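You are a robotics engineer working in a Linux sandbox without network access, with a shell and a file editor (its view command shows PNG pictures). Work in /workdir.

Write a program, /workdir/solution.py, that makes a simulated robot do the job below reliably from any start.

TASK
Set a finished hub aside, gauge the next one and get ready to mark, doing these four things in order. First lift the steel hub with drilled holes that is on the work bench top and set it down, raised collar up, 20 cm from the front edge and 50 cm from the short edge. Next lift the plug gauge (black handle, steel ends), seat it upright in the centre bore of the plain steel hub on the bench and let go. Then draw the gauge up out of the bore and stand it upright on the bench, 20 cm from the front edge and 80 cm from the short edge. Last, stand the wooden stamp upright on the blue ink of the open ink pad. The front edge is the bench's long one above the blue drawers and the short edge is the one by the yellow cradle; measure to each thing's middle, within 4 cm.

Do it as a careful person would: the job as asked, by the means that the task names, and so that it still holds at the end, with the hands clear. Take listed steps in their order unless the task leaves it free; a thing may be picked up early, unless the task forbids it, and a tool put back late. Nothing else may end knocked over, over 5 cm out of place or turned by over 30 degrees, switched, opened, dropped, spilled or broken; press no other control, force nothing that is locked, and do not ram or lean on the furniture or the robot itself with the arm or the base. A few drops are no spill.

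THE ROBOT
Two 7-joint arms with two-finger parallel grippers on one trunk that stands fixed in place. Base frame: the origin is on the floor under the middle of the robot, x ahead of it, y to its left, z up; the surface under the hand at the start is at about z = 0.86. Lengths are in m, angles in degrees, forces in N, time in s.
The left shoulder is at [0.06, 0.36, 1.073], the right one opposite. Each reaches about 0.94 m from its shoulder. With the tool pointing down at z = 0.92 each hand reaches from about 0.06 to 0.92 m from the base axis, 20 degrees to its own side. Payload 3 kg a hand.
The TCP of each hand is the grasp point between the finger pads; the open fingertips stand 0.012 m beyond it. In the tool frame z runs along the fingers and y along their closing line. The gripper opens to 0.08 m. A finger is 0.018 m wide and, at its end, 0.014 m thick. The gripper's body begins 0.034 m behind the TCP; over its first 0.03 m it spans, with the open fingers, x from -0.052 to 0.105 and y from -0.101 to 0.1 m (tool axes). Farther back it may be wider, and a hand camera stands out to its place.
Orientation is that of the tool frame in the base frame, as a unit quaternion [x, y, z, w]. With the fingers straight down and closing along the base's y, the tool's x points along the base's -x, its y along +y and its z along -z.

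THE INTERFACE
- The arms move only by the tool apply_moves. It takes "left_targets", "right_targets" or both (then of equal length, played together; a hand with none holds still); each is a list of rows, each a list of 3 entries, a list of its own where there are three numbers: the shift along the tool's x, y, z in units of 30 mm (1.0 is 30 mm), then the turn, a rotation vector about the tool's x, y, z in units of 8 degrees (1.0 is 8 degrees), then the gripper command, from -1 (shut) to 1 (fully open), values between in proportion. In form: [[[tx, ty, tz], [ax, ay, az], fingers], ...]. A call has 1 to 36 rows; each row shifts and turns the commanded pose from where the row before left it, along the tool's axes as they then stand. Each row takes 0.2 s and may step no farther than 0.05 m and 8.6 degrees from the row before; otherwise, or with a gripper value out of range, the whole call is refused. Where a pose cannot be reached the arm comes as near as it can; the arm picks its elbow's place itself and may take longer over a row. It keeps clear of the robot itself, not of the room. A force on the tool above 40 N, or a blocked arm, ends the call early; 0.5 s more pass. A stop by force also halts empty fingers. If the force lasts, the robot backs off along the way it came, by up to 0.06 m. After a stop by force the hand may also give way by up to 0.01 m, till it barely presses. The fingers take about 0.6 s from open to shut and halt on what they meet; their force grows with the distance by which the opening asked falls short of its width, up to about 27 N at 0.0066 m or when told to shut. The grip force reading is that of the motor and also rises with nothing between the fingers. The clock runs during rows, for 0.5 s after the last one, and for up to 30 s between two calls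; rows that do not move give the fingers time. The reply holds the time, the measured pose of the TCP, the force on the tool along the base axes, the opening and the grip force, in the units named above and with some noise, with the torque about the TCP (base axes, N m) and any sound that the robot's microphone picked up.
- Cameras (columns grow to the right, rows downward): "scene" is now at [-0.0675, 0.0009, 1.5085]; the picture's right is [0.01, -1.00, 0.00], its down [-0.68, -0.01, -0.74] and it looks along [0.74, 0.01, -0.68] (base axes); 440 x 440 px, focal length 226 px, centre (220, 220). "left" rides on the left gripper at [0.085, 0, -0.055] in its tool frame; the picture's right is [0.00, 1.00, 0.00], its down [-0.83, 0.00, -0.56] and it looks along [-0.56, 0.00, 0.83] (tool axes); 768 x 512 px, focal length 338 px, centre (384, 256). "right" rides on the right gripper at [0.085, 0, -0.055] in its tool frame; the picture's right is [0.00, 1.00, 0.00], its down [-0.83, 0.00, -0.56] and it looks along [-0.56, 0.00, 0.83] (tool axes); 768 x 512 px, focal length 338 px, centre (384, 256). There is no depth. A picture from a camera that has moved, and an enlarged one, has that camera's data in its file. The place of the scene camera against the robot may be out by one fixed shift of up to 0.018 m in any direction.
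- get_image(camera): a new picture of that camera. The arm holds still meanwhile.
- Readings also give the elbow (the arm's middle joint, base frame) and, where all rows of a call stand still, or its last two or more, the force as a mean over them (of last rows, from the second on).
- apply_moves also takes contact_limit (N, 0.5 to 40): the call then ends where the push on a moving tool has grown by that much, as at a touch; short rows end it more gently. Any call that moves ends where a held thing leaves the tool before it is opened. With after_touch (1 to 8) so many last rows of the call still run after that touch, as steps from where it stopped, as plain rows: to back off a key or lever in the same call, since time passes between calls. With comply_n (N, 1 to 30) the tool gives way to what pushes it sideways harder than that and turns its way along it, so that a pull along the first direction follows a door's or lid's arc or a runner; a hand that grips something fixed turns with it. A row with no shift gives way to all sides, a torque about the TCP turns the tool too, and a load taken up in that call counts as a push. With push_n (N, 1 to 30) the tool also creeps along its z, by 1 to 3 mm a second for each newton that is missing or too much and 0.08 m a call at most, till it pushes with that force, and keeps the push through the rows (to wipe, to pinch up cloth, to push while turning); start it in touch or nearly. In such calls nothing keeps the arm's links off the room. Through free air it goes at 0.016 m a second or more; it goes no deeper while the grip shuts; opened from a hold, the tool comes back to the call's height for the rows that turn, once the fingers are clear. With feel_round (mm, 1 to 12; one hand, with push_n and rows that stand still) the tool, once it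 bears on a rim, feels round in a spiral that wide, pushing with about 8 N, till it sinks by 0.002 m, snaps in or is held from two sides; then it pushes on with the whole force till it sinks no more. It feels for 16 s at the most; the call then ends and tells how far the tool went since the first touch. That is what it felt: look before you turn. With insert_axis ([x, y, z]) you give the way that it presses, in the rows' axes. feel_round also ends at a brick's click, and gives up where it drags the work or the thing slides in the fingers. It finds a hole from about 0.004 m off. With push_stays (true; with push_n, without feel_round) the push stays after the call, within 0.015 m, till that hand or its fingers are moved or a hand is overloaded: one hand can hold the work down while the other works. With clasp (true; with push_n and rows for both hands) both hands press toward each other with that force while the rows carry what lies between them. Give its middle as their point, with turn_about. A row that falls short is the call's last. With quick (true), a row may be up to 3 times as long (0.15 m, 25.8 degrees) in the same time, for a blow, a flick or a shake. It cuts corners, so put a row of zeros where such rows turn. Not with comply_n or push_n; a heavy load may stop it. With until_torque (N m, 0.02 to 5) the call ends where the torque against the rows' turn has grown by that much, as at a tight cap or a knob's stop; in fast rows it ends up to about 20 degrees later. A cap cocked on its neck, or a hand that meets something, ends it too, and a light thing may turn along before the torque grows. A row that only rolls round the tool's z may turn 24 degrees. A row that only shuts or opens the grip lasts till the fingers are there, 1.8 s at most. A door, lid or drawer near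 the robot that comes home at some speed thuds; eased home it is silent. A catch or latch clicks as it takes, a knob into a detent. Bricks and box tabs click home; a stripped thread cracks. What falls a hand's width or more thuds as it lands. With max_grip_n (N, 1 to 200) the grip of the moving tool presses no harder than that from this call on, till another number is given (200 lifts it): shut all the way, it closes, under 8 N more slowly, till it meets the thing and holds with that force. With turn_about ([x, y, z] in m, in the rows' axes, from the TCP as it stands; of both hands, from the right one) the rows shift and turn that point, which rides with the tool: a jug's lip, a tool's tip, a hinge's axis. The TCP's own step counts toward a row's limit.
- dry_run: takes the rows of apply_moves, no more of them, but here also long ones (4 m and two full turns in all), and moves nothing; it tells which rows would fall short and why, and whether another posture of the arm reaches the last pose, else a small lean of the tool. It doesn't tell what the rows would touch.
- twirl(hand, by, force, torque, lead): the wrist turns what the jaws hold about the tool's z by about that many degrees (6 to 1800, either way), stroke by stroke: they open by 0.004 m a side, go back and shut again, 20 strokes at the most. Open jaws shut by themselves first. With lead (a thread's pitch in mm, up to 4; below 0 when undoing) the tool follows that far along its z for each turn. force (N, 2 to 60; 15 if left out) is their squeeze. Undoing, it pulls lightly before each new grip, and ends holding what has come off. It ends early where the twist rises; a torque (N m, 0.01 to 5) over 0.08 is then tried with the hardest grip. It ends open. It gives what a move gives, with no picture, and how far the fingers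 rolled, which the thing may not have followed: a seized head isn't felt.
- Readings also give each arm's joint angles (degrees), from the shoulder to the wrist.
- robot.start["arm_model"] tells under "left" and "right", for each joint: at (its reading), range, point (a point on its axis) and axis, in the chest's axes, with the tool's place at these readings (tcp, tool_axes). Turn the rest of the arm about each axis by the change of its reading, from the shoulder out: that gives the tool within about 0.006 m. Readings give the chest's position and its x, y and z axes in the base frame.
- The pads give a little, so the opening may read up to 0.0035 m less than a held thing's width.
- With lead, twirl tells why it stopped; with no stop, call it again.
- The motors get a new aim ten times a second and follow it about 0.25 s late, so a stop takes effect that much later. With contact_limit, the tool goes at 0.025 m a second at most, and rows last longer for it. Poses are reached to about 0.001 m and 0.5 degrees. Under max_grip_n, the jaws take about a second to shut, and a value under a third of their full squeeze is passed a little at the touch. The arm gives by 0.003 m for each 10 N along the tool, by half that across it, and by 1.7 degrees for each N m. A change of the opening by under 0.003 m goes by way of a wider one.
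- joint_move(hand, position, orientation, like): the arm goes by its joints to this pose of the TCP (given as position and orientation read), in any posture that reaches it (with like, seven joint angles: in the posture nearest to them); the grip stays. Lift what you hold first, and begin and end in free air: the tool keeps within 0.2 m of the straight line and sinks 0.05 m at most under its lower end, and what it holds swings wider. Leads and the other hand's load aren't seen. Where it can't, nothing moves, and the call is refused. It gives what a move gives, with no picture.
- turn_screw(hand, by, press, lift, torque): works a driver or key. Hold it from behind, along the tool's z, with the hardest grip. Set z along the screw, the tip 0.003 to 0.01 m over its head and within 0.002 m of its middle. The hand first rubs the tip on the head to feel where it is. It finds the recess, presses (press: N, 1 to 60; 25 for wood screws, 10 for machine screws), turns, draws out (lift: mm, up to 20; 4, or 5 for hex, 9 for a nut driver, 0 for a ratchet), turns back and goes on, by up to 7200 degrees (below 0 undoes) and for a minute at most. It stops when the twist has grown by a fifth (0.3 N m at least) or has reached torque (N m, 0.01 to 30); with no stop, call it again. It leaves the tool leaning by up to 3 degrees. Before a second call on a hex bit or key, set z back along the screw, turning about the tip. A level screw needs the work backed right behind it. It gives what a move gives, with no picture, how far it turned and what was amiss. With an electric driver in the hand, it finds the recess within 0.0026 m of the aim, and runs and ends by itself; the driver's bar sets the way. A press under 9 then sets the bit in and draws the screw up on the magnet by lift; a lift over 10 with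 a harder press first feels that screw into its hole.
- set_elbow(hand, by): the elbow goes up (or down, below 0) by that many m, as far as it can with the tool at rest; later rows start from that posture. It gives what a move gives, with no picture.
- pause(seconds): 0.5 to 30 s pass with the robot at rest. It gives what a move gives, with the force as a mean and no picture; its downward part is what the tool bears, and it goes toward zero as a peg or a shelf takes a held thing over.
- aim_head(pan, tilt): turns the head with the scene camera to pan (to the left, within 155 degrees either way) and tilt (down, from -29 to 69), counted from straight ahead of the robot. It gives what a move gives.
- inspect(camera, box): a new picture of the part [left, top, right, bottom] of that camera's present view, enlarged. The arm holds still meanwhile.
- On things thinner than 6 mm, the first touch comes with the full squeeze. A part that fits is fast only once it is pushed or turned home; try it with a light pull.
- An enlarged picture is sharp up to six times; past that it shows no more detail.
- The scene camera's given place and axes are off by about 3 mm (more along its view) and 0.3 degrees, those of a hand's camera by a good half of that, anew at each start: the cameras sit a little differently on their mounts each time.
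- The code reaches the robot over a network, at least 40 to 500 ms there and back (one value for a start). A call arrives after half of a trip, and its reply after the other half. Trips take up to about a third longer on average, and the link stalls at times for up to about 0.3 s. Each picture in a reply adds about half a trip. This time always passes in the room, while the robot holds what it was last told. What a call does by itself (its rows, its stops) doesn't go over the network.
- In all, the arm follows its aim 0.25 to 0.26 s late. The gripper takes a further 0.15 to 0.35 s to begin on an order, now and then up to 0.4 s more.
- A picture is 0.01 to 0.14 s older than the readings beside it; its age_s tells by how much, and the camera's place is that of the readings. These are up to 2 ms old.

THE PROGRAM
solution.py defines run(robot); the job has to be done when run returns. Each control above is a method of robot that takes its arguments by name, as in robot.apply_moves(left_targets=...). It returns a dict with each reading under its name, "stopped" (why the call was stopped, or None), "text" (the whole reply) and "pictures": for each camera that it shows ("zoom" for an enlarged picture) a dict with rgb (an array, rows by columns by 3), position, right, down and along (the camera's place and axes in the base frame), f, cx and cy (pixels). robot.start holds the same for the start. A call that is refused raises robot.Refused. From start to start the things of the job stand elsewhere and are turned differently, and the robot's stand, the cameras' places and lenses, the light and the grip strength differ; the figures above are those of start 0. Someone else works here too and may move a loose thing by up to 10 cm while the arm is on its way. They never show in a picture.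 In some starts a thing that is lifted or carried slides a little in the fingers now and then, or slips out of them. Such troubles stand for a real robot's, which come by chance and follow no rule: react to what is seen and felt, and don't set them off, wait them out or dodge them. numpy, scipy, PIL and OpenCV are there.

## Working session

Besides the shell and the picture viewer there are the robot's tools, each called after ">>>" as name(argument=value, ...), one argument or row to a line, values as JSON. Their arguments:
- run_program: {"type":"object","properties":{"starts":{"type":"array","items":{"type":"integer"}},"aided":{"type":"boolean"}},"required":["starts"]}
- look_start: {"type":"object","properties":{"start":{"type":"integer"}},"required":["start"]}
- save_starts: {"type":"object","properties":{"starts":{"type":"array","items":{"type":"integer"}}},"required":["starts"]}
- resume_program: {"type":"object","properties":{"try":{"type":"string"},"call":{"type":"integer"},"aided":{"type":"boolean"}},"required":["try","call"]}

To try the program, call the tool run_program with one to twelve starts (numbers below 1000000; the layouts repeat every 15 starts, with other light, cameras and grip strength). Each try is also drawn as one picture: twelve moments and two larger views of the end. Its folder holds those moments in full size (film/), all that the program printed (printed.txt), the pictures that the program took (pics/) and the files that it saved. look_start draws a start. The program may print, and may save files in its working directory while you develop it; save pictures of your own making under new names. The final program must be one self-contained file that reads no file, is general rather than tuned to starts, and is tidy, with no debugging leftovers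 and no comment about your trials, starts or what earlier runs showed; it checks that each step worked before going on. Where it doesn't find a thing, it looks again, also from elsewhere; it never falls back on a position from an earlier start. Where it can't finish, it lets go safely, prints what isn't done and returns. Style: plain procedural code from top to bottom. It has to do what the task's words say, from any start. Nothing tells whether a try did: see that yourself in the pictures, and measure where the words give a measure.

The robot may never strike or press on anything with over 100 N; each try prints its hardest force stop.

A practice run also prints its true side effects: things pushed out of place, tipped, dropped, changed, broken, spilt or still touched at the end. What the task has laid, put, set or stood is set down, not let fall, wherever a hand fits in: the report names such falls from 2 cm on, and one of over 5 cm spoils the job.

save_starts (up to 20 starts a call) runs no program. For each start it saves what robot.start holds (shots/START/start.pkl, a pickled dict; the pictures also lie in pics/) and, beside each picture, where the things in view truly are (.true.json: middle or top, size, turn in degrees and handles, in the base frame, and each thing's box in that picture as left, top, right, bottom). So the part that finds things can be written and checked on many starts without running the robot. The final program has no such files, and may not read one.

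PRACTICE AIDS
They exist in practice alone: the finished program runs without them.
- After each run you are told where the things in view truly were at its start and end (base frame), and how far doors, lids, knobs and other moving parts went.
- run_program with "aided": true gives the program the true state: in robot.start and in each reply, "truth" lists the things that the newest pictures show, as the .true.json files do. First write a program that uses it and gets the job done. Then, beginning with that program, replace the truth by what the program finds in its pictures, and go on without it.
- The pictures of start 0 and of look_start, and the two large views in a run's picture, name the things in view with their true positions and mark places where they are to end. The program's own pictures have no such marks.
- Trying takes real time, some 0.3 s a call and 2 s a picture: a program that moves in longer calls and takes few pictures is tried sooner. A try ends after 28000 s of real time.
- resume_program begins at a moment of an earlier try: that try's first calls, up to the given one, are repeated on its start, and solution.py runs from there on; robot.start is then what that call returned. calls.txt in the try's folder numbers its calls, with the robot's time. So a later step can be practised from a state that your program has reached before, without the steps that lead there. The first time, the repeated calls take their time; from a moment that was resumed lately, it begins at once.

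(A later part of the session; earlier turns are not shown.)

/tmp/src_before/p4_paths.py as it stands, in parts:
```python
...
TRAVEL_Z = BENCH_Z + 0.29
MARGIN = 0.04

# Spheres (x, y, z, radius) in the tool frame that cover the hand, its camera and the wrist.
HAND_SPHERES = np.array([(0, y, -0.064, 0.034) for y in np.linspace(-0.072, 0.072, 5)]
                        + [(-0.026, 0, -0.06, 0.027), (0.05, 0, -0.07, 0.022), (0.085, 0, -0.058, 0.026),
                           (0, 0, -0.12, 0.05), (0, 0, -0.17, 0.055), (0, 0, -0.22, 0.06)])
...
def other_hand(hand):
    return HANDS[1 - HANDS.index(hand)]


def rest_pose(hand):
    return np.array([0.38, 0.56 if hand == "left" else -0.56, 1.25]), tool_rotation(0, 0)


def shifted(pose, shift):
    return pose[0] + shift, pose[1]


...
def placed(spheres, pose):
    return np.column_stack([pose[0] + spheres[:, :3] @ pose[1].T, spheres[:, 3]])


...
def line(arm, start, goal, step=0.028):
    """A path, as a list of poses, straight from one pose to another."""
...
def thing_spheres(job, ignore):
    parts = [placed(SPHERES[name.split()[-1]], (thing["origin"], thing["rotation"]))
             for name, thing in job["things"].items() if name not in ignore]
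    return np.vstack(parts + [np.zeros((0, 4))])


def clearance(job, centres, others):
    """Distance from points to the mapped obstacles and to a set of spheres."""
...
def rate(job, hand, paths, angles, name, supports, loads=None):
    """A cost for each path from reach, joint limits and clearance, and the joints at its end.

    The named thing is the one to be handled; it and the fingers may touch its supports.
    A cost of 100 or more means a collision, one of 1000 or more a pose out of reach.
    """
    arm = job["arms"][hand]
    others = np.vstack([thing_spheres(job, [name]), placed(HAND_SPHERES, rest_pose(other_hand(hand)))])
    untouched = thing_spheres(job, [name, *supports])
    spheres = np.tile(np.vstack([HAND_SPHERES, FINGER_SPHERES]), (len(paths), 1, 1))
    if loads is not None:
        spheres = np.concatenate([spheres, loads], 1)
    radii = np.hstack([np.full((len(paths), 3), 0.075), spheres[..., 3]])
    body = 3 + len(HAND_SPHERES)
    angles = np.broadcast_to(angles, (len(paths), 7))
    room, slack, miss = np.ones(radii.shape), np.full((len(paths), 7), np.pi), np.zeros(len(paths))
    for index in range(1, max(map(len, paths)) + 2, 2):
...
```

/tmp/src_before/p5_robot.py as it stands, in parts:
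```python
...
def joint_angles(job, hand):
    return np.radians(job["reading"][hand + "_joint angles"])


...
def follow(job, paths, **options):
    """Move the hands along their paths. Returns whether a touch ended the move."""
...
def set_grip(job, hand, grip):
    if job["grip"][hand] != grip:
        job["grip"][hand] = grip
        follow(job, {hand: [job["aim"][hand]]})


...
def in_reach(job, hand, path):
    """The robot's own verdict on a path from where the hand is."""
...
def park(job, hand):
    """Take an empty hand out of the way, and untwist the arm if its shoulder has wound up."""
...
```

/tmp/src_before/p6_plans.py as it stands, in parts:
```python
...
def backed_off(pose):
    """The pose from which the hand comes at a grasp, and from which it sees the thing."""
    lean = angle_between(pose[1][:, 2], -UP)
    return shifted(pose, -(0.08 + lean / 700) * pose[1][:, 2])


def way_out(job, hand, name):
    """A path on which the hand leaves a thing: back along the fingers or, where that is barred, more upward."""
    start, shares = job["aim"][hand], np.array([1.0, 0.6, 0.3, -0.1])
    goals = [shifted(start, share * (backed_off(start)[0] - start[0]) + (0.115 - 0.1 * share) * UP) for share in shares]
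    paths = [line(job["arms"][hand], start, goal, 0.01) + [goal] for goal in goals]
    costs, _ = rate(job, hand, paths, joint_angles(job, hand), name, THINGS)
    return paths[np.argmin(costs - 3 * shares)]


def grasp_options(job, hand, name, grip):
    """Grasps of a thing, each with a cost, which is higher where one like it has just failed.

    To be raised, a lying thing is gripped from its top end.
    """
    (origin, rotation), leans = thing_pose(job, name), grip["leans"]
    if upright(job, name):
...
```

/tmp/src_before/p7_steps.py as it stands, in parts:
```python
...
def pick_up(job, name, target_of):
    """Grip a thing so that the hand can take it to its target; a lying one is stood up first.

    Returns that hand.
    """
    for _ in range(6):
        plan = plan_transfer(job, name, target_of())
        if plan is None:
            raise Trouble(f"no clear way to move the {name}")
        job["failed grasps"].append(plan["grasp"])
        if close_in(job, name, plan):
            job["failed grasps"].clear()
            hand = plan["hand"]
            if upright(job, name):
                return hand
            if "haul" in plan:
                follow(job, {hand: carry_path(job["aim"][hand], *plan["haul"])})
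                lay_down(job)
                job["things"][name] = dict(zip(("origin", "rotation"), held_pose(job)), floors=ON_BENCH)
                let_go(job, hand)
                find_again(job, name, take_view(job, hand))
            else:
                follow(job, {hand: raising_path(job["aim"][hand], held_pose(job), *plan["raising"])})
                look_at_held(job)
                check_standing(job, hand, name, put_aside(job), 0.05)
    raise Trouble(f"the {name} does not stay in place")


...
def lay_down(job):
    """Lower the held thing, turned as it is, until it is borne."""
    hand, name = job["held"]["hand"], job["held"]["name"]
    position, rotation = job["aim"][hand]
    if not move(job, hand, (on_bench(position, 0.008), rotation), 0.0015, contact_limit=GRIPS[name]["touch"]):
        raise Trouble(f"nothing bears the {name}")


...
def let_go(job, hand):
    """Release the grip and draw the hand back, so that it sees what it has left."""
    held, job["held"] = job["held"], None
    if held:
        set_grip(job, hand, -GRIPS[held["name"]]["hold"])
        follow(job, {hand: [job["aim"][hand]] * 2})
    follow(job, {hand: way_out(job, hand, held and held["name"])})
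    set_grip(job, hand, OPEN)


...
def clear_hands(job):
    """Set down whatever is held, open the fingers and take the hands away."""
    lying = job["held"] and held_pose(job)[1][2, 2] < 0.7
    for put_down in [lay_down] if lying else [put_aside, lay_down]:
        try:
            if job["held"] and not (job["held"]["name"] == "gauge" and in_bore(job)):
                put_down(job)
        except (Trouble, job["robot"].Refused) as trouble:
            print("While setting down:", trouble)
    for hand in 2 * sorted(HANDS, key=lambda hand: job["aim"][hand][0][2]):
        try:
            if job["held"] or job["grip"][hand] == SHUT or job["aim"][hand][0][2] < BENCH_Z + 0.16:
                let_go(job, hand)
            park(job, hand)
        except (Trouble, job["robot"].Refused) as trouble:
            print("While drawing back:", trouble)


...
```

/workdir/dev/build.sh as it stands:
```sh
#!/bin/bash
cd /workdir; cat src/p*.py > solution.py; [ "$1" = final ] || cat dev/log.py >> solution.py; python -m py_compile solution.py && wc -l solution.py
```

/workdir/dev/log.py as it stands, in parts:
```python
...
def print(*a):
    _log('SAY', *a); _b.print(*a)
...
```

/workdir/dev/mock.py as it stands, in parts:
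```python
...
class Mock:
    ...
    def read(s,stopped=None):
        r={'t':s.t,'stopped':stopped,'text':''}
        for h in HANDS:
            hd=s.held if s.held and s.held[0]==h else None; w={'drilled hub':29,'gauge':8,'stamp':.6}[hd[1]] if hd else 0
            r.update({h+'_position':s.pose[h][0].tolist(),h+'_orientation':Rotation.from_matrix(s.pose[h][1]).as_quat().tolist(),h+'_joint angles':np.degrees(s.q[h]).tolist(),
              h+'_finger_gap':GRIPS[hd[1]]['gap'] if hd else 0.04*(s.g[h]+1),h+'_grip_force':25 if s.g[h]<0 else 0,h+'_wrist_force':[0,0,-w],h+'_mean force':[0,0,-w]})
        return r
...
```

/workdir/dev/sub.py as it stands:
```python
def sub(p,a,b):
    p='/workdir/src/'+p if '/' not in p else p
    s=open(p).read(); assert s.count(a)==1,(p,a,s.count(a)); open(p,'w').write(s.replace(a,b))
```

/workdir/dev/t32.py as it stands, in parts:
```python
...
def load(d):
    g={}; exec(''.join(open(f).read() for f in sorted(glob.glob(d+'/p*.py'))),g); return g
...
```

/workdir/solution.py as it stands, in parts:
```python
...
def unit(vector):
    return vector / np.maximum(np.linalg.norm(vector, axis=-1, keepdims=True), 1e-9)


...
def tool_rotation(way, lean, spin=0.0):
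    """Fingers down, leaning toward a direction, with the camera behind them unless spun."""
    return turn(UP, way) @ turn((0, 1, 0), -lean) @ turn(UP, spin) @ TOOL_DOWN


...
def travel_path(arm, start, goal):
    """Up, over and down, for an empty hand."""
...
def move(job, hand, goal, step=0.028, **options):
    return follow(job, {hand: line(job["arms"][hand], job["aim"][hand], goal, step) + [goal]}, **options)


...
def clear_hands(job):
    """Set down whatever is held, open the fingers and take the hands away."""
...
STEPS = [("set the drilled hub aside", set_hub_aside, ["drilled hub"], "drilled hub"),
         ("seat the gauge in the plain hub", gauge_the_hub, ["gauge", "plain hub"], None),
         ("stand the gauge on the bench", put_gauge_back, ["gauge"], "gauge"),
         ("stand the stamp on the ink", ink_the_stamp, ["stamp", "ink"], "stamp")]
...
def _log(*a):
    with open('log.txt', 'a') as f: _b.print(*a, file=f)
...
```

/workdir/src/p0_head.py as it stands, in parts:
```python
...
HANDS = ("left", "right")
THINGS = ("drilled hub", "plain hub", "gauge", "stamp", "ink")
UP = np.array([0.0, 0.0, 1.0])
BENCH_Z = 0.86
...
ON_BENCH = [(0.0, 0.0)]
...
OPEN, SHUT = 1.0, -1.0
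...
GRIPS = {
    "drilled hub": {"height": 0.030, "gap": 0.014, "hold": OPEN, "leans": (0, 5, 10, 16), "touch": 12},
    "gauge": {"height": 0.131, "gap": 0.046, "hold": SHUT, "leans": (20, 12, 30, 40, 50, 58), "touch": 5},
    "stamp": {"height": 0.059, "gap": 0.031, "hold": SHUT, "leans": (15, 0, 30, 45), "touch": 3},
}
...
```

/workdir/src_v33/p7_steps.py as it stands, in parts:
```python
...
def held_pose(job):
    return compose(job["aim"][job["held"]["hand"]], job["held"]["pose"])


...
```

```bash
cd /workdir && cat dev/mock.py dev/cover.py dev/log.py; cat runs/060_*start10*/log.txt | tail -40; cat runs/060_*start10*/printed.txt | tail -20
```

```text
exec(open('/workdir/dev/load.py').read())
import os
TN={'drilled hub':'drilled steel hub','plain hub':'plain steel hub','gauge':'bore plug gauge','stamp':'rubber stamp'}
class Mock:
    class Refused(Exception): pass
    def __init__(s,n):
        s.n=n; s.start=pickle.load(open(f'/workdir/shots/{n}/start.pkl','rb')); s.t=0; s.calls=0
        s.arms={h:read_arm(s.start,h) for h in HANDS}; s.q={h:np.radians(s.start[h+'_joint angles']) for h in HANDS}
        s.pose={h:(np.array(s.start[h+'_position']),s.arms[h]['tool']) for h in HANDS}; s.g={h:1 for h in HANDS}; s.held=None; s.world=None; s.hook=None
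    def read(s,stopped=None):
        r={'t':s.t,'stopped':stopped,'text':''}
        for h in HANDS:
            hd=s.held if s.held and s.held[0]==h else None; w={'drilled hub':29,'gauge':8,'stamp':.6}[hd[1]] if hd else 0
            r.update({h+'_position':s.pose[h][0].tolist(),h+'_orientation':Rotation.from_matrix(s.pose[h][1]).as_quat().tolist(),h+'_joint angles':np.degrees(s.q[h]).tolist(),
              h+'_finger_gap':GRIPS[hd[1]]['gap'] if hd else 0.04*(s.g[h]+1),h+'_grip_force':25 if s.g[h]<0 else 0,h+'_wrist_force':[0,0,-w],h+'_mean force':[0,0,-w]})
        return r
    def pause(s,seconds): s.t+=seconds; return s.read()
    def dry_run(s,**k): return {'text':'every row'}
    def joint_move(s,hand,**k): s.q[hand]=np.radians(s.start[hand+'_joint angles']); [s.step(hand) for _ in range(20)]; return s.read()
    def step(s,h):
        q,_,e=track(s.arms[h],s.q[h][None],s.pose[h][0][None],s.pose[h][1][None]); s.q[h]=q[0]; return e[0]
    def apply_moves(s,**k):
        s.calls+=1; s.t+=0.6
        for h in HANDS:
            rows=k.get(h+'_targets',[]); worst=0; assert len(rows)<=36
            for sh,ro,g in rows:
                assert np.linalg.norm(sh)*0.03<=0.05 and np.linalg.norm(ro)*8<=8.6,(sh,ro)
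                s.t+=0.2; s.pose[h]=compose(s.pose[h],(np.array(sh)*0.03,Rotation.from_rotvec(np.array(ro)*8,degrees=True).as_matrix()))
                if 'push_n' in k: s.pose[h]=shifted(s.pose[h],s.pose[h][1]@k['insert_axis']*0.002)
                worst=max(worst,s.step(h))
                if g!=s.g[h]:
                    s.g[h]=g
                    if s.held and s.held[0]==h: s.held=None
                    else:
                        for n in GRIPS:
                            o,R=s.world[n]
                            if g==GRIPS[n]['hold'] and np.linalg.norm(o+GRIPS[n]['height']*R[:,2]-s.pose[h][0])<0.006: s.held=(h,n,compose(inverse(s.pose[h]),(o,R)))
                if s.held and s.held[0]==h:
                    n=s.held[1]; s.world[n]=compose(s.pose[h],s.held[2]); o=s.world[n][0]
                    floor=BENCH_Z+(0.014 if n=='stamp' and flat_distance(o,s.world['ink'][0])<0.03 else 0)
                    if o[2]<floor-1e-4 and 'contact_limit' in k:
                        s.pose[h]=shifted(s.pose[h],(floor-o[2])*UP); s.world[n]=compose(s.pose[h],s.held[2]); return s.read('as much as was asked')
            if worst>0.006: print('   (miss',round(worst,3),h,')')
        if s.hook: s.hook(s)
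        return s.read()
_real_survey=survey
def survey(job,wanted):
    m=job['robot']; cache=f'/workdir/data/map{m.n}.pkl'
    if 'bench' not in job:
        if not os.path.exists(cache) or os.environ.get('FRESH'):
            global survey_views
            V,_,lens=_sv(m.n); keep=survey_views; j=dict(job,lens=lens,field=None,surveys=1); survey_views=lambda job,offset:dict(zip(HANDS,[v[:1]+v for v in V])); _real_survey(j,THINGS); survey_views=keep
            pickle.dump({k:j[k] for k in ('field','bench','things')},open(cache,'wb'))
        job.update(pickle.load(open(cache,'rb')))
        m.world=m.world or {n:(t['origin'],t['rotation']) for n,t in job['things'].items()}
    for *positions,lean in SURVEY:
        follow(job,{h:line(job['arms'][h],job['aim'][h],(np.array(p),tool_rotation(0,lean))) for h,p in zip(HANDS,positions)})
    job['unseen']=[]
    job['things']={n:{'origin':o,'rotation':R,'floors':[(0,0)]} for n,(o,R) in m.world.items()}
_sv=survey_views
def take_view(job,hand): return None
def look_at_held(job): return None
def fit_bore(view,origin): return origin
def find_again(job,name,view):
    o,R=job['robot'].world[name]; d=flat_distance(o,job['things'][name]['origin']); job['things'][name]={'origin':o,'rotation':R,'floors':[(0,0)]}; return d
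_pt=plan_transfer
def plan_transfer(job,name,target):
    p=_pt(job,name,target)
    if VERBOSE: print('   PLAN',name,p and f"{p['hand']} cost {p['cost']:.1f} lean {angle_between(p['grasp'][1][:,2],-UP):.0f} {p.get('raising',p.get('haul',''))}")
    return p
VERBOSE=True
if __name__=='__main__' and len(sys.argv)>1 and sys.argv[1].isdigit():
    for n in map(int,sys.argv[1:]):
        t0=time.time(); m=Mock(n); print('start',n); run(m); print('  t',round(m.t),'calls',m.calls,'cpu',round(time.time()-t0))
# how often is there a plan for a thing that lies where it may have been dropped
import sys
_args=sys.argv[1:]; sys.argv=sys.argv[:1]
exec(open('/workdir/dev/mock.py').read())
VERBOSE=False
def fresh(n):
    robot=Mock(n); start=robot.start
    job = {"robot": robot, "reading": start, "held": None, "things": {}, "unseen": THINGS, "surveys": 0,
           "field": np.ones(MAP_SHAPE, np.float32), "failed grasps": [],
           "grip": dict.fromkeys(HANDS, OPEN), "arms": {hand: read_arm(start, hand) for hand in HANDS}}
    job["aim"] = {hand: (measured(job, hand)[0], job["arms"][hand]["tool"]) for hand in HANDS}
    job["lens"] = {hand: new_lens(start["pictures"][hand], job["aim"][hand]) for hand in HANDS}
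    survey(job,THINGS); return job
def cases(job,name,count,rng):
    T=job['things']; T['drilled hub']=dict(T['drilled hub'],origin=goal_of(job,'drilled hub'))
    if name=='stamp': T['gauge']=dict(T['gauge'],origin=goal_of(job,'gauge'))
    pts=[T['gauge']['origin'],T['plain hub']['origin'],goal_of(job,'gauge')] if name=='gauge' else [T['stamp']['origin'],on_bench(T['ink']['origin'])]
    out=[]
    while len(out)<count:
        k=rng.integers(len(pts)-1); u=rng.uniform(0,1)**1.5; foot=pts[k]+(pts[k+1]-pts[k])*u+np.r_[rng.normal(0,0.02,2),0]
        way=rng.uniform(0,360)
        if name=='gauge':
            ax=heading(way); pose=(on_bench(foot+0.023*ax,0.0229),turn_onto(UP,ax))
        else:
            pose=stamp_pose('on side' if rng.random()<0.8 else 'on end',(0,0),foot[:2],way)
        sp=placed(SPHERES[name],pose)
        if (clearance(job,sp[:,:3],thing_spheres(job,[name]))-sp[:,3]).min()>-0.002: out.append(pose)
    return out
if __name__=='__main__':
    name,count=_args[0],int(_args[1])
    for n in map(int,_args[2:]):
        job=fresh(n); rng=np.random.default_rng(n); res=[]; t0=time.time()
        park=lambda job,hand:None
        for pose in cases(job,name,count,rng):
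            job['things'][name]={'origin':pose[0],'rotation':pose[1],'floors':[(0,0)]}
            p=plan_transfer(job,name,None)
            res.append((pose,p and p['cost'],p and ('raising' in p)))
        bad=[f"({p[0][0]+0.07*p[1][0,2]:.2f},{p[0][1]+0.07*p[1][1,2]:.2f} {bearing(p[1][:,2]):.0f})" for p,c,r in res if c is None]
        print(n,'none',len(bad),'high',sum(c is not None and c>15 for p,c,r in res),'shift',sum(r is False for p,c,r in res),'of',count,f'{time.time()-t0:.0f}s',' '.join(bad),flush=True)


# ================= dev logging (not part of the final program)
import pickle as _pk, builtins as _b, time as _time
def _log(*a):
    with open('log.txt', 'a') as f: _b.print(*a, file=f)
def print(*a):
    _log('SAY', *a); _b.print(*a)
_run = run
class _Spy:
    def __init__(self, robot):
        self.r = robot; self.start = robot.start; self.Refused = robot.Refused; self.truth = {}; self.n = 0; self.calls = 0; self.t = 0
        self.see(robot.start, quiet=True)
    def see(self, reply, quiet=False):
        for t in reply.get('truth', []):
            k = t['name'] + ('_top' if 'top' in t else '')
            if k not in ('drilled steel hub', 'plain steel hub', 'bore plug gauge', 'rubber stamp', 'ink pad_top'): continue
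            v = (t.get('centre', t.get('top')), t.get('yaw'), t.get('tilt'))
            o = self.truth.get(k)
            if o and not quiet and (np.linalg.norm(np.subtract(o[0], v[0])) > 0.0015 or abs((o[2] or 0) - (v[2] or 0)) > 1): _log('      TRUTH', k, o, '->', v)
            self.truth[k] = v
    def __getattr__(self, name):
        def call(**k):
            reply = getattr(self.r, name)(**k); self.calls += 1
            if name == 'get_image':
                self.n += 1; self.see(reply)
                h = k['camera']
                if _JOB and 'field' in _JOB[0]:
                    _pk.dump(dict(picture=reply['pictures'][h], truth=dict(self.truth), lens=_JOB[0]['lens'][h], gap=finger_gap(_JOB[0], h), held=_JOB[0]['held'], things=_JOB[0]['things']), open(f'v{self.n:02d}.pkl', 'wb'))
            elif name == 'dry_run':
                if 'every row' not in reply['text']: _log('      dry:', reply['text'][:230])
            else:
                self.t = reply['t']
                if 'out of reach' in reply['text']: _log('      dry: REACH', [l for l in reply['text'].split('\n') if 'out of reach' in l])
                if name == 'joint_move': _log('   JM', k['hand'], reply['t'], reply[k['hand'] + '_position'], reply[k['hand'] + '_joint angles'], reply['text'][:150])
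                for h in HANDS:
                    if h + '_targets' in k and len([x for x in k if 'targets' in x]) == 1 or name == 'pause' and _JOB[0]['held'] and _JOB[0]['held']['hand'] == h:
                        _log(f"   #{self.calls} t={reply['t']} {h[0]} n={len(k.get(h+'_targets',[]))} {k.get('contact_limit','')}{' P%s'%k['push_n'] if 'push_n' in k else ''}{' C' if 'comply_n' in k else ''} {np.round(np.array(reply[h+'_position'])*1000,1)} F{np.round(reply.get(h+'_mean force', reply[h+'_wrist_force']),1)} gap {reply[h+'_finger_gap']*1000:.1f} N{reply[h+'_grip_force']:.0f} {_short(reply['stopped'])}", [(x, reply[x]) for x in reply if 'sound' in x or 'hear' in x] or '')
            return reply
        return call
_JOB = []
def _short(t): return '' if not t else 'TOUCH' + t.split()[3] if 'as much as was asked' in t else 'STOP ' + t[:110]
_fit_bore = fit_bore
def fit_bore(view, origin):
    b = _fit_bore(view, origin); tr = _JOB[0]['robot'].truth.get('plain steel hub')
    _log('  BORE', np.round(b * 1000, 1), 'err', np.round((b[:2] - tr[0][:2]) * 1000, 1) if tr else ''); return b
_TN = {'drilled hub': 'drilled steel hub', 'plain hub': 'plain steel hub', 'gauge': 'bore plug gauge', 'stamp': 'rubber stamp', 'ink': 'ink pad_top'}
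_survey = survey
def survey(job, wanted):
    _JOB[:] = [job]
    _survey(job, wanted)
    _log('SURVEY', {n: (np.round(t['origin'][:2], 3).tolist(), round(float(t['rotation'][2, 2]), 1), round(t['score'], 2)) for n, t in job['things'].items()}, np.round(job['bench']['corner'], 3), 'UNSEEN' if job['unseen'] else '', job['unseen'])
    _pk.dump({k: v for k, v in job.items() if k not in ('robot',)}, open(f"job{job['robot'].n:02d}.pkl", 'wb'))
_find_again = find_again
def find_again(job, name, view):
    d = _find_again(job, name, view); t = job['things'][name]; tr = job['robot'].truth.get(_TN[name])
    _log(f"  SEE v{job['robot'].n:02d} {name} {np.round(t['origin'], 4)} moved {d*1000:.1f} score {t['score']:.2f}", 'err', np.round((t['origin'][:2] - tr[0][:2]) * 1000, 1) if tr else '')
    return d
_look_at_held = look_at_held
def look_at_held(job):
    before = job['held']['pose']; v = _look_at_held(job); after = job['held']['pose']; n = job['held']['name']
    a, b = compose(v['pose'], before), compose(v['pose'], after); tr = job['robot'].truth.get(_TN[n])
    _log(f"  HELD v{job['robot'].n:02d} {n} shift {np.round((b[0]-a[0])*1000,1)} tilt {angle_between(b[1][:,2],UP):.1f}", 'err', np.round((b[0] + b[1][:, 2] * (0.07 if n == 'gauge' else 0.039) - tr[0]) * 1000, 1) if tr else '', tr)
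    return v
_way_out = way_out
def way_out(job, hand, name):
    p = _way_out(job, hand, name); d = p[-1][0] - job['aim'][hand][0]; b = backed_off(job['aim'][hand])[0] - job['aim'][hand][0]
    share = (d[:2] @ b[:2]) / max(b[:2] @ b[:2], 1e-9)
    if np.linalg.norm(d - b - 0.015 * UP) > 0.001: _log('      dry: WAYOUT', hand, name, np.round(d * 1000), 'lean', round(angle_between(job['aim'][hand][1][:, 2], -UP)), 'share', round(share, 1))
    return p
_plan_transfer = plan_transfer
def plan_transfer(job, name, target):
    p = _plan_transfer(job, name, target)
    _log('PLAN', name, p and f"{p['hand']} cost {p['cost']:.1f} lean {angle_between(p['grasp'][1][:,2],-UP):.0f} cam {bearing(p['grasp'][1][:,0]):.0f} q{np.round(np.degrees(p['angles'])).astype(int)} {'HAUL %s %s' % (p['grip']['height'], np.round(p['haul'][2:], 3)) if 'haul' in p else ''}")
    return p
def run(robot):
    np.set_printoptions(suppress=True, linewidth=200)
    spy = _Spy(robot); t0 = _time.process_time(); _run(spy); import resource; _log('CPU', round(_time.process_time() - t0), 'MB', resource.getrusage(resource.RUSAGE_SELF).ru_maxrss >> 10); _log('END t', spy.t, 'calls', spy.calls, 'pics', spy.n)
SAY Trying to stand the stamp on the ink: a hand fell short of its pose
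      dry: WAYOUT left None [-51. -31.  92.] lean 83 share 0.3
      dry: REACH ['left hand out of reach, approached as far as the arm can: row 1 (row 1: the arm would meet the other arm; short by 0.003 m and 0.0 degrees)']
   #253 t=721.9 l n=12  [ 392.8 -267.2  959.4] F[-0.3  1.2 -0.1] gap 79.9 N0  
SAY While drawing back: a hand fell short of its pose
      dry: WAYOUT left None [-51. -31.  92.] lean 83 share 0.3
      dry: REACH ['left hand out of reach, approached as far as the arm can: row 1 (row 1: the arm would meet the other arm; short by 0.004 m and 0.0 degrees)']
   #254 t=723.1 l n=12  [ 392.8 -267.2  959.4] F[ 0.  -0.4 -0.1] gap 79.9 N0  
SAY While drawing back: a hand fell short of its pose
      dry: REACH ['left hand out of reach, approached as far as the arm can: row 1 (row 1: the arm would meet the other arm; short by 0.009 m and 0.0 degrees)']
SAY Trying to stand the stamp on the ink: a hand fell short of its pose
      dry: WAYOUT left None [-51. -31.  92.] lean 83 share 0.3
      dry: REACH ['left hand out of reach, approached as far as the arm can: row 1 (row 1: the arm would meet the other arm; short by 0.004 m and 0.0 degrees)']
   #256 t=725.5 l n=12  [ 392.8 -267.2  959.4] F[ 0.2 -0.6 -0.3] gap 79.9 N0  
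SAY While drawing back: a hand fell short of its pose
      dry: WAYOUT left None [-51. -31.  92.] lean 83 share 0.3
      dry: REACH ['left hand out of reach, approached as far as the arm can: row 1 (row 1: the arm would meet the other arm; short by 0.003 m and 0.0 degrees)']
   #257 t=726.8 l n=12  [ 392.8 -267.2  959.4] F[-0.1 -0.1 -0.1] gap 79.9 N0  
SAY While drawing back: a hand fell short of its pose
      dry: REACH ['left hand out of reach, approached as far as the arm can: row 1 (row 1: the arm would meet the other arm; short by 0.009 m and 0.0 degrees)']
SAY Trying to stand the stamp on the ink: a hand fell short of its pose
      dry: WAYOUT left None [-51. -31.  92.] lean 83 share 0.3
      dry: REACH ['left hand out of reach, approached as far as the arm can: row 2 (row 2: the arm would meet the other arm; short by 0.006 m and 0.0 degrees)']
   #259 t=729.3 l n=12  [ 392.8 -267.2  959.4] F[-0.5  0.3  0.2] gap 79.9 N0  
SAY While drawing back: a hand fell short of its pose
      dry: WAYOUT left None [-51. -31.  92.] lean 83 share 0.3
      dry: REACH ['left hand out of reach, approached as far as the arm can: row 2 (row 2: the arm would meet the other arm; short by 0.006 m and 0.0 degrees)']
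   #260 t=730.6 l n=12  [ 392.8 -267.2  959.4] F[-0.8  0.4  0.5] gap 79.9 N0  
SAY While drawing back: a hand fell short of its pose
      dry: WAYOUT left None [-51. -31.  92.] lean 83 share 0.3
      dry: REACH ['left hand out of reach, approached as far as the arm can: row 1 (row 1: the arm would meet the other arm; short by 0.003 m and 0.0 degrees)']
   #261 t=731.8 l n=12  [ 392.8 -267.2  959.4] F[-0.2 -0.1  0.7] gap 79.9 N0  
SAY While drawing back: a hand fell short of its pose
      dry: WAYOUT left None [-51. -31.  92.] lean 83 share 0.3
      dry: REACH ['left hand out of reach, approached as far as the arm can: row 1 (row 1: the arm would meet the other arm; short by 0.003 m and 0.0 degrees)']
   #262 t=733.0 l n=12  [ 392.8 -267.2  959.4] F[ 0.3 -0.1  0. ] gap 79.9 N0  
SAY While drawing back: a hand fell short of its pose
SAY Not done: stand the stamp on the ink
CPU 225 MB 318
END t 733.0 calls 262 pics 79
While drawing back: a hand fell short of its pose
While drawing back: a hand fell short of its pose
Trying to stand the stamp on the ink: a hand fell short of its pose
While drawing back: a hand fell short of its pose
While drawing back: a hand fell short of its pose
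Trying to stand the stamp on the ink: a hand fell short of its pose
While drawing back: a hand fell short of its pose
While drawing back: a hand fell short of its pose
Trying to stand the stamp on the ink: a hand fell short of its pose
While drawing back: a hand fell short of its pose
While drawing back: a hand fell short of its pose
Trying to stand the stamp on the ink: a hand fell short of its pose
While drawing back: a hand fell short of its pose
While drawing back: a hand fell short of its pose
Trying to stand the stamp on the ink: a hand fell short of its pose
While drawing back: a hand fell short of its pose
While drawing back: a hand fell short of its pose
While drawing back: a hand fell short of its pose
While drawing back: a hand fell short of its pose
Not done: stand the stamp on the ink
```

```bash
cd /workdir && grep -n "PLAN\|SAY\|SURVEY\|dry\|SEE" runs/060_*start10*/log.txt | cut -c1-260 | sed -n '/PLAN stamp/,$p' | head -60; python - <<'E'
import pickle,numpy as np
s=pickle.load(open('/workdir/shots/10/start.pkl','rb'))
print(np.round(s['arm_model']['right']['point'],3)); print(np.round(s['arm_model']['right']['tcp'],3)); print(s['chest position'])
E
```

```text
119:PLAN stamp right cost 0.7 lean 15 cam -166 q[ 16  37  16  93 -21  38  29] 
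121:  SEE v47 stamp [ 0.704  -0.0021  0.86  ] moved 0.7 score 1.03 err [-0.  -0.1]
123:  SEE v48 stamp [ 0.7039 -0.0018  0.86  ] moved 0.4 score 1.02 err [-0.1  0.2]
126:SAY While testing: drop stamp [ 0.682 -0.059  0.957]
130:SAY Trying to stand the stamp on the ink: the stamp is not in the fingers
135:SURVEY {'drilled hub': ([0.572, 0.368], 1.0, 0.45), 'plain hub': ([0.849, -0.2], 1.0, 0.45), 'gauge': ([0.569, 0.067], 1.0, np.float64(1.45)), 'stamp': ([0.672, -0.059], 0.0, 0.82), 'ink': ([0.558, -0.386], 1.0, 0.71)} [0.37  0.868 0.86 ]  []
137:PLAN stamp right cost -26.2 lean 20 cam -117 q[ 16  39  14  97   7  28 -44] HAUL 0.059 [0.   0.02 0.  ]
139:  SEE v59 stamp [ 0.6711 -0.058   0.874 ] moved 1.9 score 0.85 err [-18.9 -36. ]
142:  SEE v60 stamp [ 0.5856 -0.077   0.874 ] moved 87.5 score 0.91 err [-21.4 -32. ]
144:PLAN stamp right cost -25.7 lean 20 cam -121 q[ 15  28  16 118   9  18 -39] HAUL 0.059 [0.   0.02 0.  ]
146:  SEE v61 stamp [ 0.5855 -0.0799  0.874 ] moved 2.9 score 0.84 err [-21.5 -34.9]
148:SAY Trying to stand the stamp on the ink: the stamp is not in sight where it was
151:SURVEY {'drilled hub': ([0.572, 0.368], 1.0, 0.44), 'plain hub': ([0.847, -0.2], 1.0, 0.41), 'gauge': ([0.569, 0.067], 1.0, np.float64(1.52)), 'stamp': ([0.587, -0.082], 0.0, 0.86), 'ink': ([0.557, -0.383], 1.0, 0.69)} [0.37  0.868 0.86 ]  []
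153:PLAN stamp left cost -26.6 lean 20 cam 60 q[ 21  41  23  91 -40  61 -58] HAUL 0.059 [0.   0.02 0.  ]
156:  SEE v73 stamp [ 0.5867 -0.0795  0.874 ] moved 2.3 score 0.93 err [-20.3 -34.5]
158:  SEE v74 stamp [ 0.5862 -0.08    0.874 ] moved 0.7 score 0.81 err [-20.8 -35. ]
167:  SEE v75 stamp [ 0.5744 -0.1558  0.874 ] moved 1.1 score 0.94 err [-19.6 -34.8]
168:PLAN stamp left cost 2.4 lean 5 cam 61 q[ 17  45  28  87 -18  53 -70] 
170:  SEE v76 stamp [ 0.5745 -0.1553  0.874 ] moved 0.5 score 0.88 err [-19.5 -34.3]
172:  SEE v77 stamp [ 0.5744 -0.1559  0.874 ] moved 0.7 score 0.82 err [-19.6 -34.9]
186:  SEE v79 stamp [ 0.5625 -0.1619  0.86  ] moved 2.2 score 1.01 err [0.5 1.1]
187:      dry: REACH ['left hand out of reach, approached as far as the arm can: row 1 (row 1: the arm would meet the other arm; short by 0.008 m and 0.0 degrees)']
189:SAY Trying to stand the stamp on the ink: a hand fell short of its pose
190:      dry: WAYOUT left None [-51. -31.  92.] lean 83 share 0.3
191:      dry: REACH ['left hand out of reach, approached as far as the arm can: row 1 (row 1: the arm would meet the other arm; short by 0.003 m and 0.0 degrees)']
193:SAY While drawing back: a hand fell short of its pose
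194:      dry: WAYOUT left None [-51. -31.  92.] lean 83 share 0.3
195:      dry: REACH ['left hand out of reach, approached as far as the arm can: row 1 (row 1: the arm would meet the other arm; short by 0.003 m and 0.0 degrees)']
197:SAY While drawing back: a hand fell short of its pose
198:      dry: REACH ['left hand out of reach, approached as far as the arm can: row 1 (row 1: the arm would meet the other arm; short by 0.01 m and 0.0 degrees)']
199:SAY Trying to stand the stamp on the ink: a hand fell short of its pose
200:      dry: WAYOUT left None [-51. -31.  92.] lean 83 share 0.3
201:      dry: REACH ['left hand out of reach, approached as far as the arm can: row 1 (row 1: the arm would meet the other arm; short by 0.004 m and 0.0 degrees)']
203:SAY While drawing back: a hand fell short of its pose
204:      dry: WAYOUT left None [-51. -31.  92.] lean 83 share 0.3
205:      dry: REACH ['left hand out of reach, approached as far as the arm can: row 1 (row 1: the arm would meet the other arm; short by 0.003 m and 0.0 degrees)']
207:SAY While drawing back: a hand fell short of its pose
208:      dry: REACH ['left hand out of reach, approached as far as the arm can: row 1 (row 1: the arm would meet the other arm; short by 0.008 m and 0.0 degrees)']
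209:SAY Trying to stand the stamp on the ink: a hand fell short of its pose
210:      dry: WAYOUT left None [-51. -31.  92.] lean 83 share 0.3
211:      dry: REACH ['left hand out of reach, approached as far as the arm can: row 1 (row 1: the arm would meet the other arm; short by 0.003 m and 0.0 degrees)']
213:SAY While drawing back: a hand fell short of its pose
214:      dry: WAYOUT left None [-51. -31.  92.] lean 83 share 0.3
215:      dry: REACH ['left hand out of reach, approached as far as the arm can: row 1 (row 1: the arm would meet the other arm; short by 0.003 m and 0.0 degrees)']
217:SAY While drawing back: a hand fell short of its pose
218:      dry: REACH ['left hand out of reach, approached as far as the arm can: row 1 (row 1: the arm would meet the other arm; short by 0.01 m and 0.0 degrees)']
219:SAY Trying to stand the stamp on the ink: a hand fell short of its pose
220:      dry: WAYOUT left None [-51. -31.  92.] lean 83 share 0.3
221:      dry: REACH ['left hand out of reach, approached as far as the arm can: row 2 (row 2: the arm would meet the other arm; short by 0.005 m and 0.0 degrees)']
223:SAY While drawing back: a hand fell short of its pose
224:      dry: WAYOUT left None [-51. -31.  92.] lean 83 share 0.3
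225:      dry: REACH ['left hand out of reach, approached as far as the arm can: row 1 (row 1: the arm would meet the other arm; short by 0.003 m and 0.0 degrees)']
227:SAY While drawing back: a hand fell short of its pose
228:      dry: REACH ['left hand out of reach, approached as far as the arm can: row 1 (row 1: the arm would meet the other arm; short by 0.009 m and 0.0 degrees)']
229:SAY Trying to stand the stamp on the ink: a hand fell short of its pose
230:      dry: WAYOUT left None [-51. -31.  92.] lean 83 share 0.3
231:      dry: REACH ['left hand out of reach, approached as far as the arm can: row 2 (row 2: the arm would meet the other arm; short by 0.005 m and 0.0 degrees)']
233:SAY While drawing back: a hand fell short of its pose
234:      dry: WAYOUT left None [-51. -31.  92.] lean 83 share 0.3
235:      dry: REACH ['left hand out of reach, approached as far as the arm can: row 1 (row 1: the arm would meet the other arm; short by 0.004 m and 0.0 degrees)']
[[ 0.06  -0.36   0.   ]
 [ 0.06  -0.36   0.   ]
 [ 0.127 -0.346  0.308]
 [ 0.204 -0.323  0.291]
 [ 0.579 -0.212  0.253]
 [ 0.579 -0.212  0.253]
 [ 0.663 -0.186  0.146]]
[ 0.663 -0.186  0.046]
[-0.0, -0.0, 1.0732]
```

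```bash
cd /workdir && cp -r src src_v48 && python - <<'E'
exec(open('dev/sub.py').read())
sub('p4_paths.py','''    arm = job["arms"][hand]
    others = np.vstack([thing_spheres(job, [name]), placed(HAND_SPHERES, rest_pose(other_hand(hand)))])
''','''    arm, other = job["arms"][hand], other_hand(hand)
    others = np.vstack([thing_spheres(job, [name]), placed(HAND_SPHERES, rest_pose(other)),
                        [*job["arms"][other]["points"][0], SHOULDER_RADIUS]])
''')
sub('p4_paths.py','''MARGIN = 0.04
''','''MARGIN = 0.04
SHOULDER_RADIUS = 0.085
''')
sub('p6_plans.py','''    """A path on which the hand leaves a thing: back along the fingers or, where that is barred, more upward."""
    start, shares = job["aim"][hand], np.array([1.0, 0.6, 0.3, -0.1])
    goals = [shifted(start, share * (backed_off(start)[0] - start[0]) + (0.115 - 0.1 * share) * UP) for share in shares]
    paths = [line(job["arms"][hand], start, goal, 0.01) + [goal] for goal in goals]
    costs, _ = rate(job, hand, paths, joint_angles(job, hand), name, THINGS)
    return paths[np.argmin(costs - 3 * shares)]
''','''    """A path on which the hand leaves a thing: back along the fingers or, where that is barred, more upward.

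    With no thing to leave, an arm that has come up against the other one may step to its own side.
    """
    start = job["aim"][hand]
    back = backed_off(start)[0] - start[0]
    ways = [(share * back + (0.115 - 0.1 * share) * UP, -3 * share) for share in (1.0, 0.6, 0.3, -0.1)]
    if name is None:
        ways.append((np.array([0.05, 0.08 if hand == "left" else -0.08, 0.05]), 150))
    paths = [line(job["arms"][hand], start, shifted(start, shift), 0.01) + [shifted(start, shift)] for shift, _ in ways]
    costs, _ = rate(job, hand, paths, joint_angles(job, hand), name, THINGS)
    costs += [cost + 200 * (not in_reach(job, hand, path)) for (_, cost), path in zip(ways, paths)]
    return paths[np.argmin(costs)]
''')
E
grep -n "def in_reach" -A10 src/p5_robot.py; grep -h "dry:" runs/05[0-9]*/log.txt runs/060*/log.txt 2>/dev/null | grep -v "WAYOUT\|would meet the other" | cut -c1-250 | head -20
```

```text
109:def in_reach(job, hand, path):
110-    """The robot's own verdict on a path from where the hand is."""
111-    picked = [path[i] for i in np.unique(np.linspace(0, len(path) - 1, 34).round().astype(int))]
112-    try:
113-        reply = job["robot"].dry_run(**{hand + "_targets": rows_along(job["aim"][hand], picked, job["grip"][hand])})
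114-    except job["robot"].Refused:
115-        return True
116-    return "short" not in reply["text"]
117-
118-
119-def park(job, hand):
      dry: right hand would fall short: row 1 (row 1: the arm is stretched; short by 0.174 m and 0.0 degrees; no clear posture reaches the last pose from here)
      dry: REACH ['left hand out of reach, approached as far as the arm can: row 9 (row 9: the arm is stretched; short by 0.006 m and 0.0 degrees)']
      dry: REACH ['left hand out of reach, approached as far as the arm can: row 5 (row 5: the arm is stretched; short by 0.005 m and 2.0 degrees)']
      dry: REACH ['left hand out of reach, approached as far as the arm can: row 6 (row 6: the arm is stretched; short by 0.008 m and 0.0 degrees)']
      dry: REACH ['left hand out of reach, approached as far as the arm can: row 5 (row 5: the arm is stretched; short by 0.011 m and 4.0 degrees)']
      dry: REACH ['left hand out of reach, approached as far as the arm can: row 3 (row 3: the arm is stretched; short by 0.019 m and 0.0 degrees)']
      dry: right hand would fall short: row 6, 7 (row 6: the arm is stretched; short by 0.01 m and 4.0 degrees; no clear posture reaches the last pose from here)
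      dry: right hand would fall short: row 6, 7 (row 6: the arm is stretched; short by 0.007 m and 3.0 degrees; no clear posture reaches the last pose from here)
      dry: right hand would fall short: row 6, 7 (row 6: the arm is stretched; short by 0.008 m and 4.0 degrees; no clear posture reaches the last pose from here)
```

```bash
cd /workdir && python - <<'E'
exec(open('dev/sub.py').read())
sub('p6_plans.py','''    With no thing to leave, an arm that has come up against the other one may step to its own side.
''','''    In free air, an arm that has come up against the other one may step to its own side instead.
''')
sub('p6_plans.py','''    if name is None:
        ways.append((np.array([0.05, 0.08 if hand == "left" else -0.08, 0.05]), 150))
''','''    if clearance(job, start[0][None], thing_spheres(job, ()))[0] > 0.06:
        ways.append((np.array([0.05, 0.08 if hand == "left" else -0.08, 0.05]), 30))
''')
sub('p6_plans.py','cost + 200 * (not in_reach','cost + 60 * (not in_reach')
sub('p7_steps.py','''                lay_down(job)
                job["things"][name] = dict(zip(("origin", "rotation"), held_pose(job)), floors=ON_BENCH)
                let_go(job, hand)
''','''                lay_down(job)
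                let_go(job, hand)
''')
sub('p7_steps.py','''    held, job["held"] = job["held"], None
    if held:
        set_grip(job, hand, -GRIPS[held["name"]]["hold"])
        follow(job, {hand: [job["aim"][hand]] * 2})
    follow(job, {hand: way_out(job, hand, held and held["name"])})
''','''    name = job["held"] and job["held"]["name"]
    if name:
        job["things"][name] = dict(zip(("origin", "rotation"), held_pose(job)), floors=ON_BENCH)
        job["held"] = None
        set_grip(job, hand, -GRIPS[name]["hold"])
        follow(job, {hand: [job["aim"][hand]] * 2})
    follow(job, {hand: way_out(job, hand, name)})
''')
sub('p7_steps.py','''    for hand in 2 * sorted(HANDS, key=lambda hand: job["aim"][hand][0][2]):
        try:
            if job["held"] or job["grip"][hand] == SHUT or job["aim"][hand][0][2] < BENCH_Z + 0.16:
                let_go(job, hand)
            park(job, hand)
        except (Trouble, job["robot"].Refused) as trouble:
            print("While drawing back:", trouble)
''','''    for hand in sorted(HANDS, key=lambda hand: job["aim"][hand][0][2]):
        for retry in range(3):
            try:
                if retry or job["held"] or job["grip"][hand] == SHUT or job["aim"][hand][0][2] < BENCH_Z + 0.16:
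                    let_go(job, hand)
                park(job, hand)
                break
            except (Trouble, job["robot"].Refused) as trouble:
                print("While drawing back:", trouble)
''')
E
grep -n "def clear_hands" -A24 src/p7_steps.py; cat dev/load.py
```

```text
334:def clear_hands(job):
335-    """Set down whatever is held, open the fingers and take the hands away."""
336-    lying = job["held"] and held_pose(job)[1][2, 2] < 0.7
337-    for put_down in [lay_down] if lying else [put_aside, lay_down]:
338-        try:
339-            if job["held"] and not (job["held"]["name"] == "gauge" and in_bore(job)):
340-                put_down(job)
341-        except (Trouble, job["robot"].Refused) as trouble:
342-            print("While setting down:", trouble)
343-    for hand in sorted(HANDS, key=lambda hand: job["aim"][hand][0][2]):
344-        for retry in range(3):
345-            try:
346-                if retry or job["held"] or job["grip"][hand] == SHUT or job["aim"][hand][0][2] < BENCH_Z + 0.16:
347-                    let_go(job, hand)
348-                park(job, hand)
349-                break
350-            except (Trouble, job["robot"].Refused) as trouble:
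351-                print("While drawing back:", trouble)
352-
353-
354-# Each step's words, its procedure, the things that it needs and the thing that it leaves in its last place.
355-STEPS = [("set the drilled hub aside", set_hub_aside, ["drilled hub"], "drilled hub"),
356-         ("seat the gauge in the plain hub", gauge_the_hub, ["gauge", "plain hub"], None),
357-         ("stand the gauge on the bench", put_gauge_back, ["gauge"], "gauge"),
358-         ("stand the stamp on the ink", ink_the_stamp, ["stamp", "ink"], "stamp")]
import pickle,glob,numpy as np,cv2,time,sys
np.set_printoptions(precision=4,suppress=True,linewidth=200)
exec(''.join(open(f).read() for f in sorted(glob.glob('/workdir/src/p*.py'))))
def start_lens(st,h):
    m=st['arm_model'][h]; C=np.array(st['chest axes']).T
    pose=(np.array(st[h+'_position']),Rotation.from_matrix(C@np.array(m['tool_axes']).T).as_matrix())
    return new_lens(st['pictures'][h],pose)
_job_survey_views=survey_views
def survey_views(s,cal=True):
    d=pickle.load(open(f'/workdir/data/survey{s}.pkl','rb')); st=pickle.load(open(f'/workdir/shots/{s}/start.pkl','rb'))
    out=[];lens={}
    for h in HANDS:
        V=[v[1] for v in d['views'] if v[0]==h]
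        lens[h]=start_lens(st,h)
        lens[h].update(calibrate_lens([make_view(v,0.08,lens[h]) for v in V],lens[h]))
        if not cal: lens[h]['shift']*=0
        out.append([make_view(v,0.08,lens[h]) for v in V])
    return out,d['truth'],lens
def show(name,ims,cols=2,flip=True):
    ims=[np.clip(i,0,255).astype(np.uint8) for i in ims]
    ims=[np.dstack([i]*3) if i.ndim==2 else i for i in ims]
    if flip: ims=[i[::-1,::-1] for i in ims]
    while len(ims)%cols: ims.append(ims[0]*0)
    cv2.imwrite(f'/workdir/dev/{name}.png',np.vstack([np.hstack(ims[i:i+cols]) for i in range(0,len(ims),cols)])[...,::-1])
def mm(a,b): return np.round((np.array(a[:2])-np.array(b[:2]))*1000,1)
```

```bash
cd /workdir && grep -m1 SURVEY runs/060_*start10*/log.txt | cut -c1-330; sed -n 173,189p runs/060_*start10*/log.txt | cut -c1-200; cat > dev/stuck.py <<'E'

# ---- dev: put the left arm against the right shoulder, then clear the hands
def _stuck(job):
    arm = job['arms']['left']
    park(job, 'right')
    z = unit(np.array([0.85, 0.51, -0.12])); x = unit(np.array([0.11, 0.05, 0.99])); y = unit(np.cross(z, x)); R = np.stack([np.cross(y, z), y, z], 1)
    a = (np.array([0.55, -0.15, 1.15]), tool_rotation(31, 5, 180))
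    follow(job, {'left': travel_path(arm, job['aim']['left'], a)})
    move(job, 'left', (np.array([0.55, -0.17, 1.08]), R))
    move(job, 'left', (np.array([0.47, -0.22, 0.98]), R))
    move(job, 'left', (np.array([0.393, -0.267, 0.959]), R))
    _log('STUCK?', job['reading']['left_joint angles'])
    try: follow(job, {'left': travel_path(arm, job['aim']['left'], (np.array([0.5, 0, 1.1]), tool_rotation(0, 15)))})
    except Trouble as t: print('expected', t)
    clear_hands(job)
    _log('AFTER', job['reading']['left_position'], job['reading']['left_joint angles'])
STEPS[:] = [("test", _stuck, ["stamp"], None)]
def undone_steps(job): return []
E
dev/build.sh; cat dev/stuck.py >> solution.py; OMP_NUM_THREADS=1 python dev/mock.py 10 2>&1 | tail
```

```text
SURVEY {'drilled hub': ([0.756, 0.253], 1.0, 0.43), 'plain hub': ([0.849, -0.199], 1.0, 0.45), 'gauge': ([0.971, 0.194], 1.0, np.float64(1.46)), 'stamp': ([0.704, -0.003], 1.0, 1.01), 'ink': ([0.558, -0.387], 1.0, 0.71)} [0.37  0.868 0.86 ]  []
   #224 t=667.0 l n=8 8 [ 603.8 -104.2  878.2] F[0.2 0.4 0.3] gap 80.1 N0  
   #225 t=668.8 l n=1  [ 603.8 -104.3  878.3] F[-0.2 -0.   0.1] gap 30.0 N28  
   #226 t=676.3 l n=33  [ 560.9 -163.6  949.2] F[-0.9  0.2 -1.2] gap 30.0 N27  
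      TRUTH rubber stamp ([0.594, -0.121, 0.876], -29.0, 89) -> ([0.563, -0.162, 0.929], -59.0, 2)
  HELD v78 stamp shift [ 0. -0.  0.] tilt 0.4 err [-0.3  0.1 -0.5] ([0.563, -0.162, 0.929], -59.0, 2)
   #229 t=679.5 l n=4  [ 561.1 -163.9  944.5] F[ 0.1 -0.3 -0.8] gap 30.0 N27  
   #230 t=680.9 l n=2  [ 561.1 -163.9  944.6] F[-0.2  0.3 -0.4] gap 30.0 N27  
   #231 t=682.6 l n=4 3 [ 559.7 -164.8  935.5] F[0.2 0.4 0. ] gap 30.0 N27  
   #232 t=687.4 l n=34 3 [ 561.  -164.5  919.3] F[1.  0.4 0.8] gap 30.0 N27 TOUCH19 
   #233 t=689.4 l n=1  [ 561.  -164.5  919.4] F[ 0.1 -0.  -0.1] gap 79.9 N0  
   #234 t=690.7 l n=2  [ 561.  -164.5  919.4] F[ 0.1 -0.1 -0.2] gap 79.9 N0  
   #235 t=696.2 l n=22  [ 392.7 -267.4  958.3] F[-0.4 -0.1 -0.3] gap 79.9 N0  
      TRUTH rubber stamp ([0.563, -0.162, 0.929], -59.0, 2) -> ([0.562, -0.163, 0.899], -60.0, 0)
  SEE v79 stamp [ 0.5625 -0.1619  0.86  ] moved 2.2 score 1.01 err [0.5 1.1]
      dry: REACH ['left hand out of reach, approached as far as the arm can: row 1 (row 1: the arm would meet the other arm; short by 0.008 m and 0.0 degrees)']
   #237 t=702.9 l n=36  [ 392.8 -267.2  959.4] F[ 0.  -1.   1.6] gap 79.9 N0  
SAY Trying to stand the stamp on the ink: a hand fell short of its pose
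1904 solution.py
start 10
   PLAN drilled hub left cost 0.0 lean 0 
   PLAN gauge None
   PLAN gauge left cost 3.8 lean 50 
   PLAN gauge right cost 1.0 lean 20 
   PLAN gauge right cost 0.4 lean 20 
   PLAN stamp right cost 0.7 lean 15 
All four steps are done.
  t 210 calls 81 cpu 17
```

>>> run_program(
  starts=[10],
  aided=true,
)

```text
start 10: the program ran to its end; ended at 95 s after 30 calls; force stops 0; side effects: none; picture: runs/061_start10/film.png
truly, at the start (base frame, m): drilled steel hub middle [0.757, 0.254, 0.877], turned -167.0 degrees; work bench top [0.79, -0.2, 0.86], turned -90.0 degrees; bore plug gauge middle [0.969, 0.195, 0.93], turned 55.0 degrees; hub bore top [0.852, -0.2, 0.86], turned -38.0 degrees; rubber stamp middle [0.704, -0.002, 0.899], turned -32.0 degrees; ink pad top [0.556, -0.384, 0.874], turned 100.0 degrees; plain steel hub middle [0.852, -0.2, 0.877], turned 2.0 degrees; ink pad middle [0.52, -0.39, 0.868], turned 100.0 degrees; left bench drawer middle [0.541, 0.3, 0.731], slid to 0.0 (shut 0.0, open 0.34)
truly, at the end (base frame, m): drilled steel hub middle [0.757, 0.254, 0.877], turned -167.0 degrees; work bench top [0.79, -0.2, 0.86], turned -90.0 degrees; bore plug gauge middle [0.969, 0.195, 0.93], turned 55.0 degrees; hub bore top [0.852, -0.2, 0.86], turned -38.0 degrees; rubber stamp middle [0.704, -0.002, 0.899], turned -32.0 degrees; ink pad top [0.556, -0.384, 0.874], turned 100.0 degrees
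truly, parts that move: left bench drawer slides from 0 (shut) to 340 (open) mm: 0 at the start, 0 to 0 on the way, 0 at the end; right bench drawer slides from 0 (shut) to 340 (open) mm: 0 at the start, 0 to 0 on the way, 0 at the end
expected a hand fell short of its pose
All four steps are done.
```

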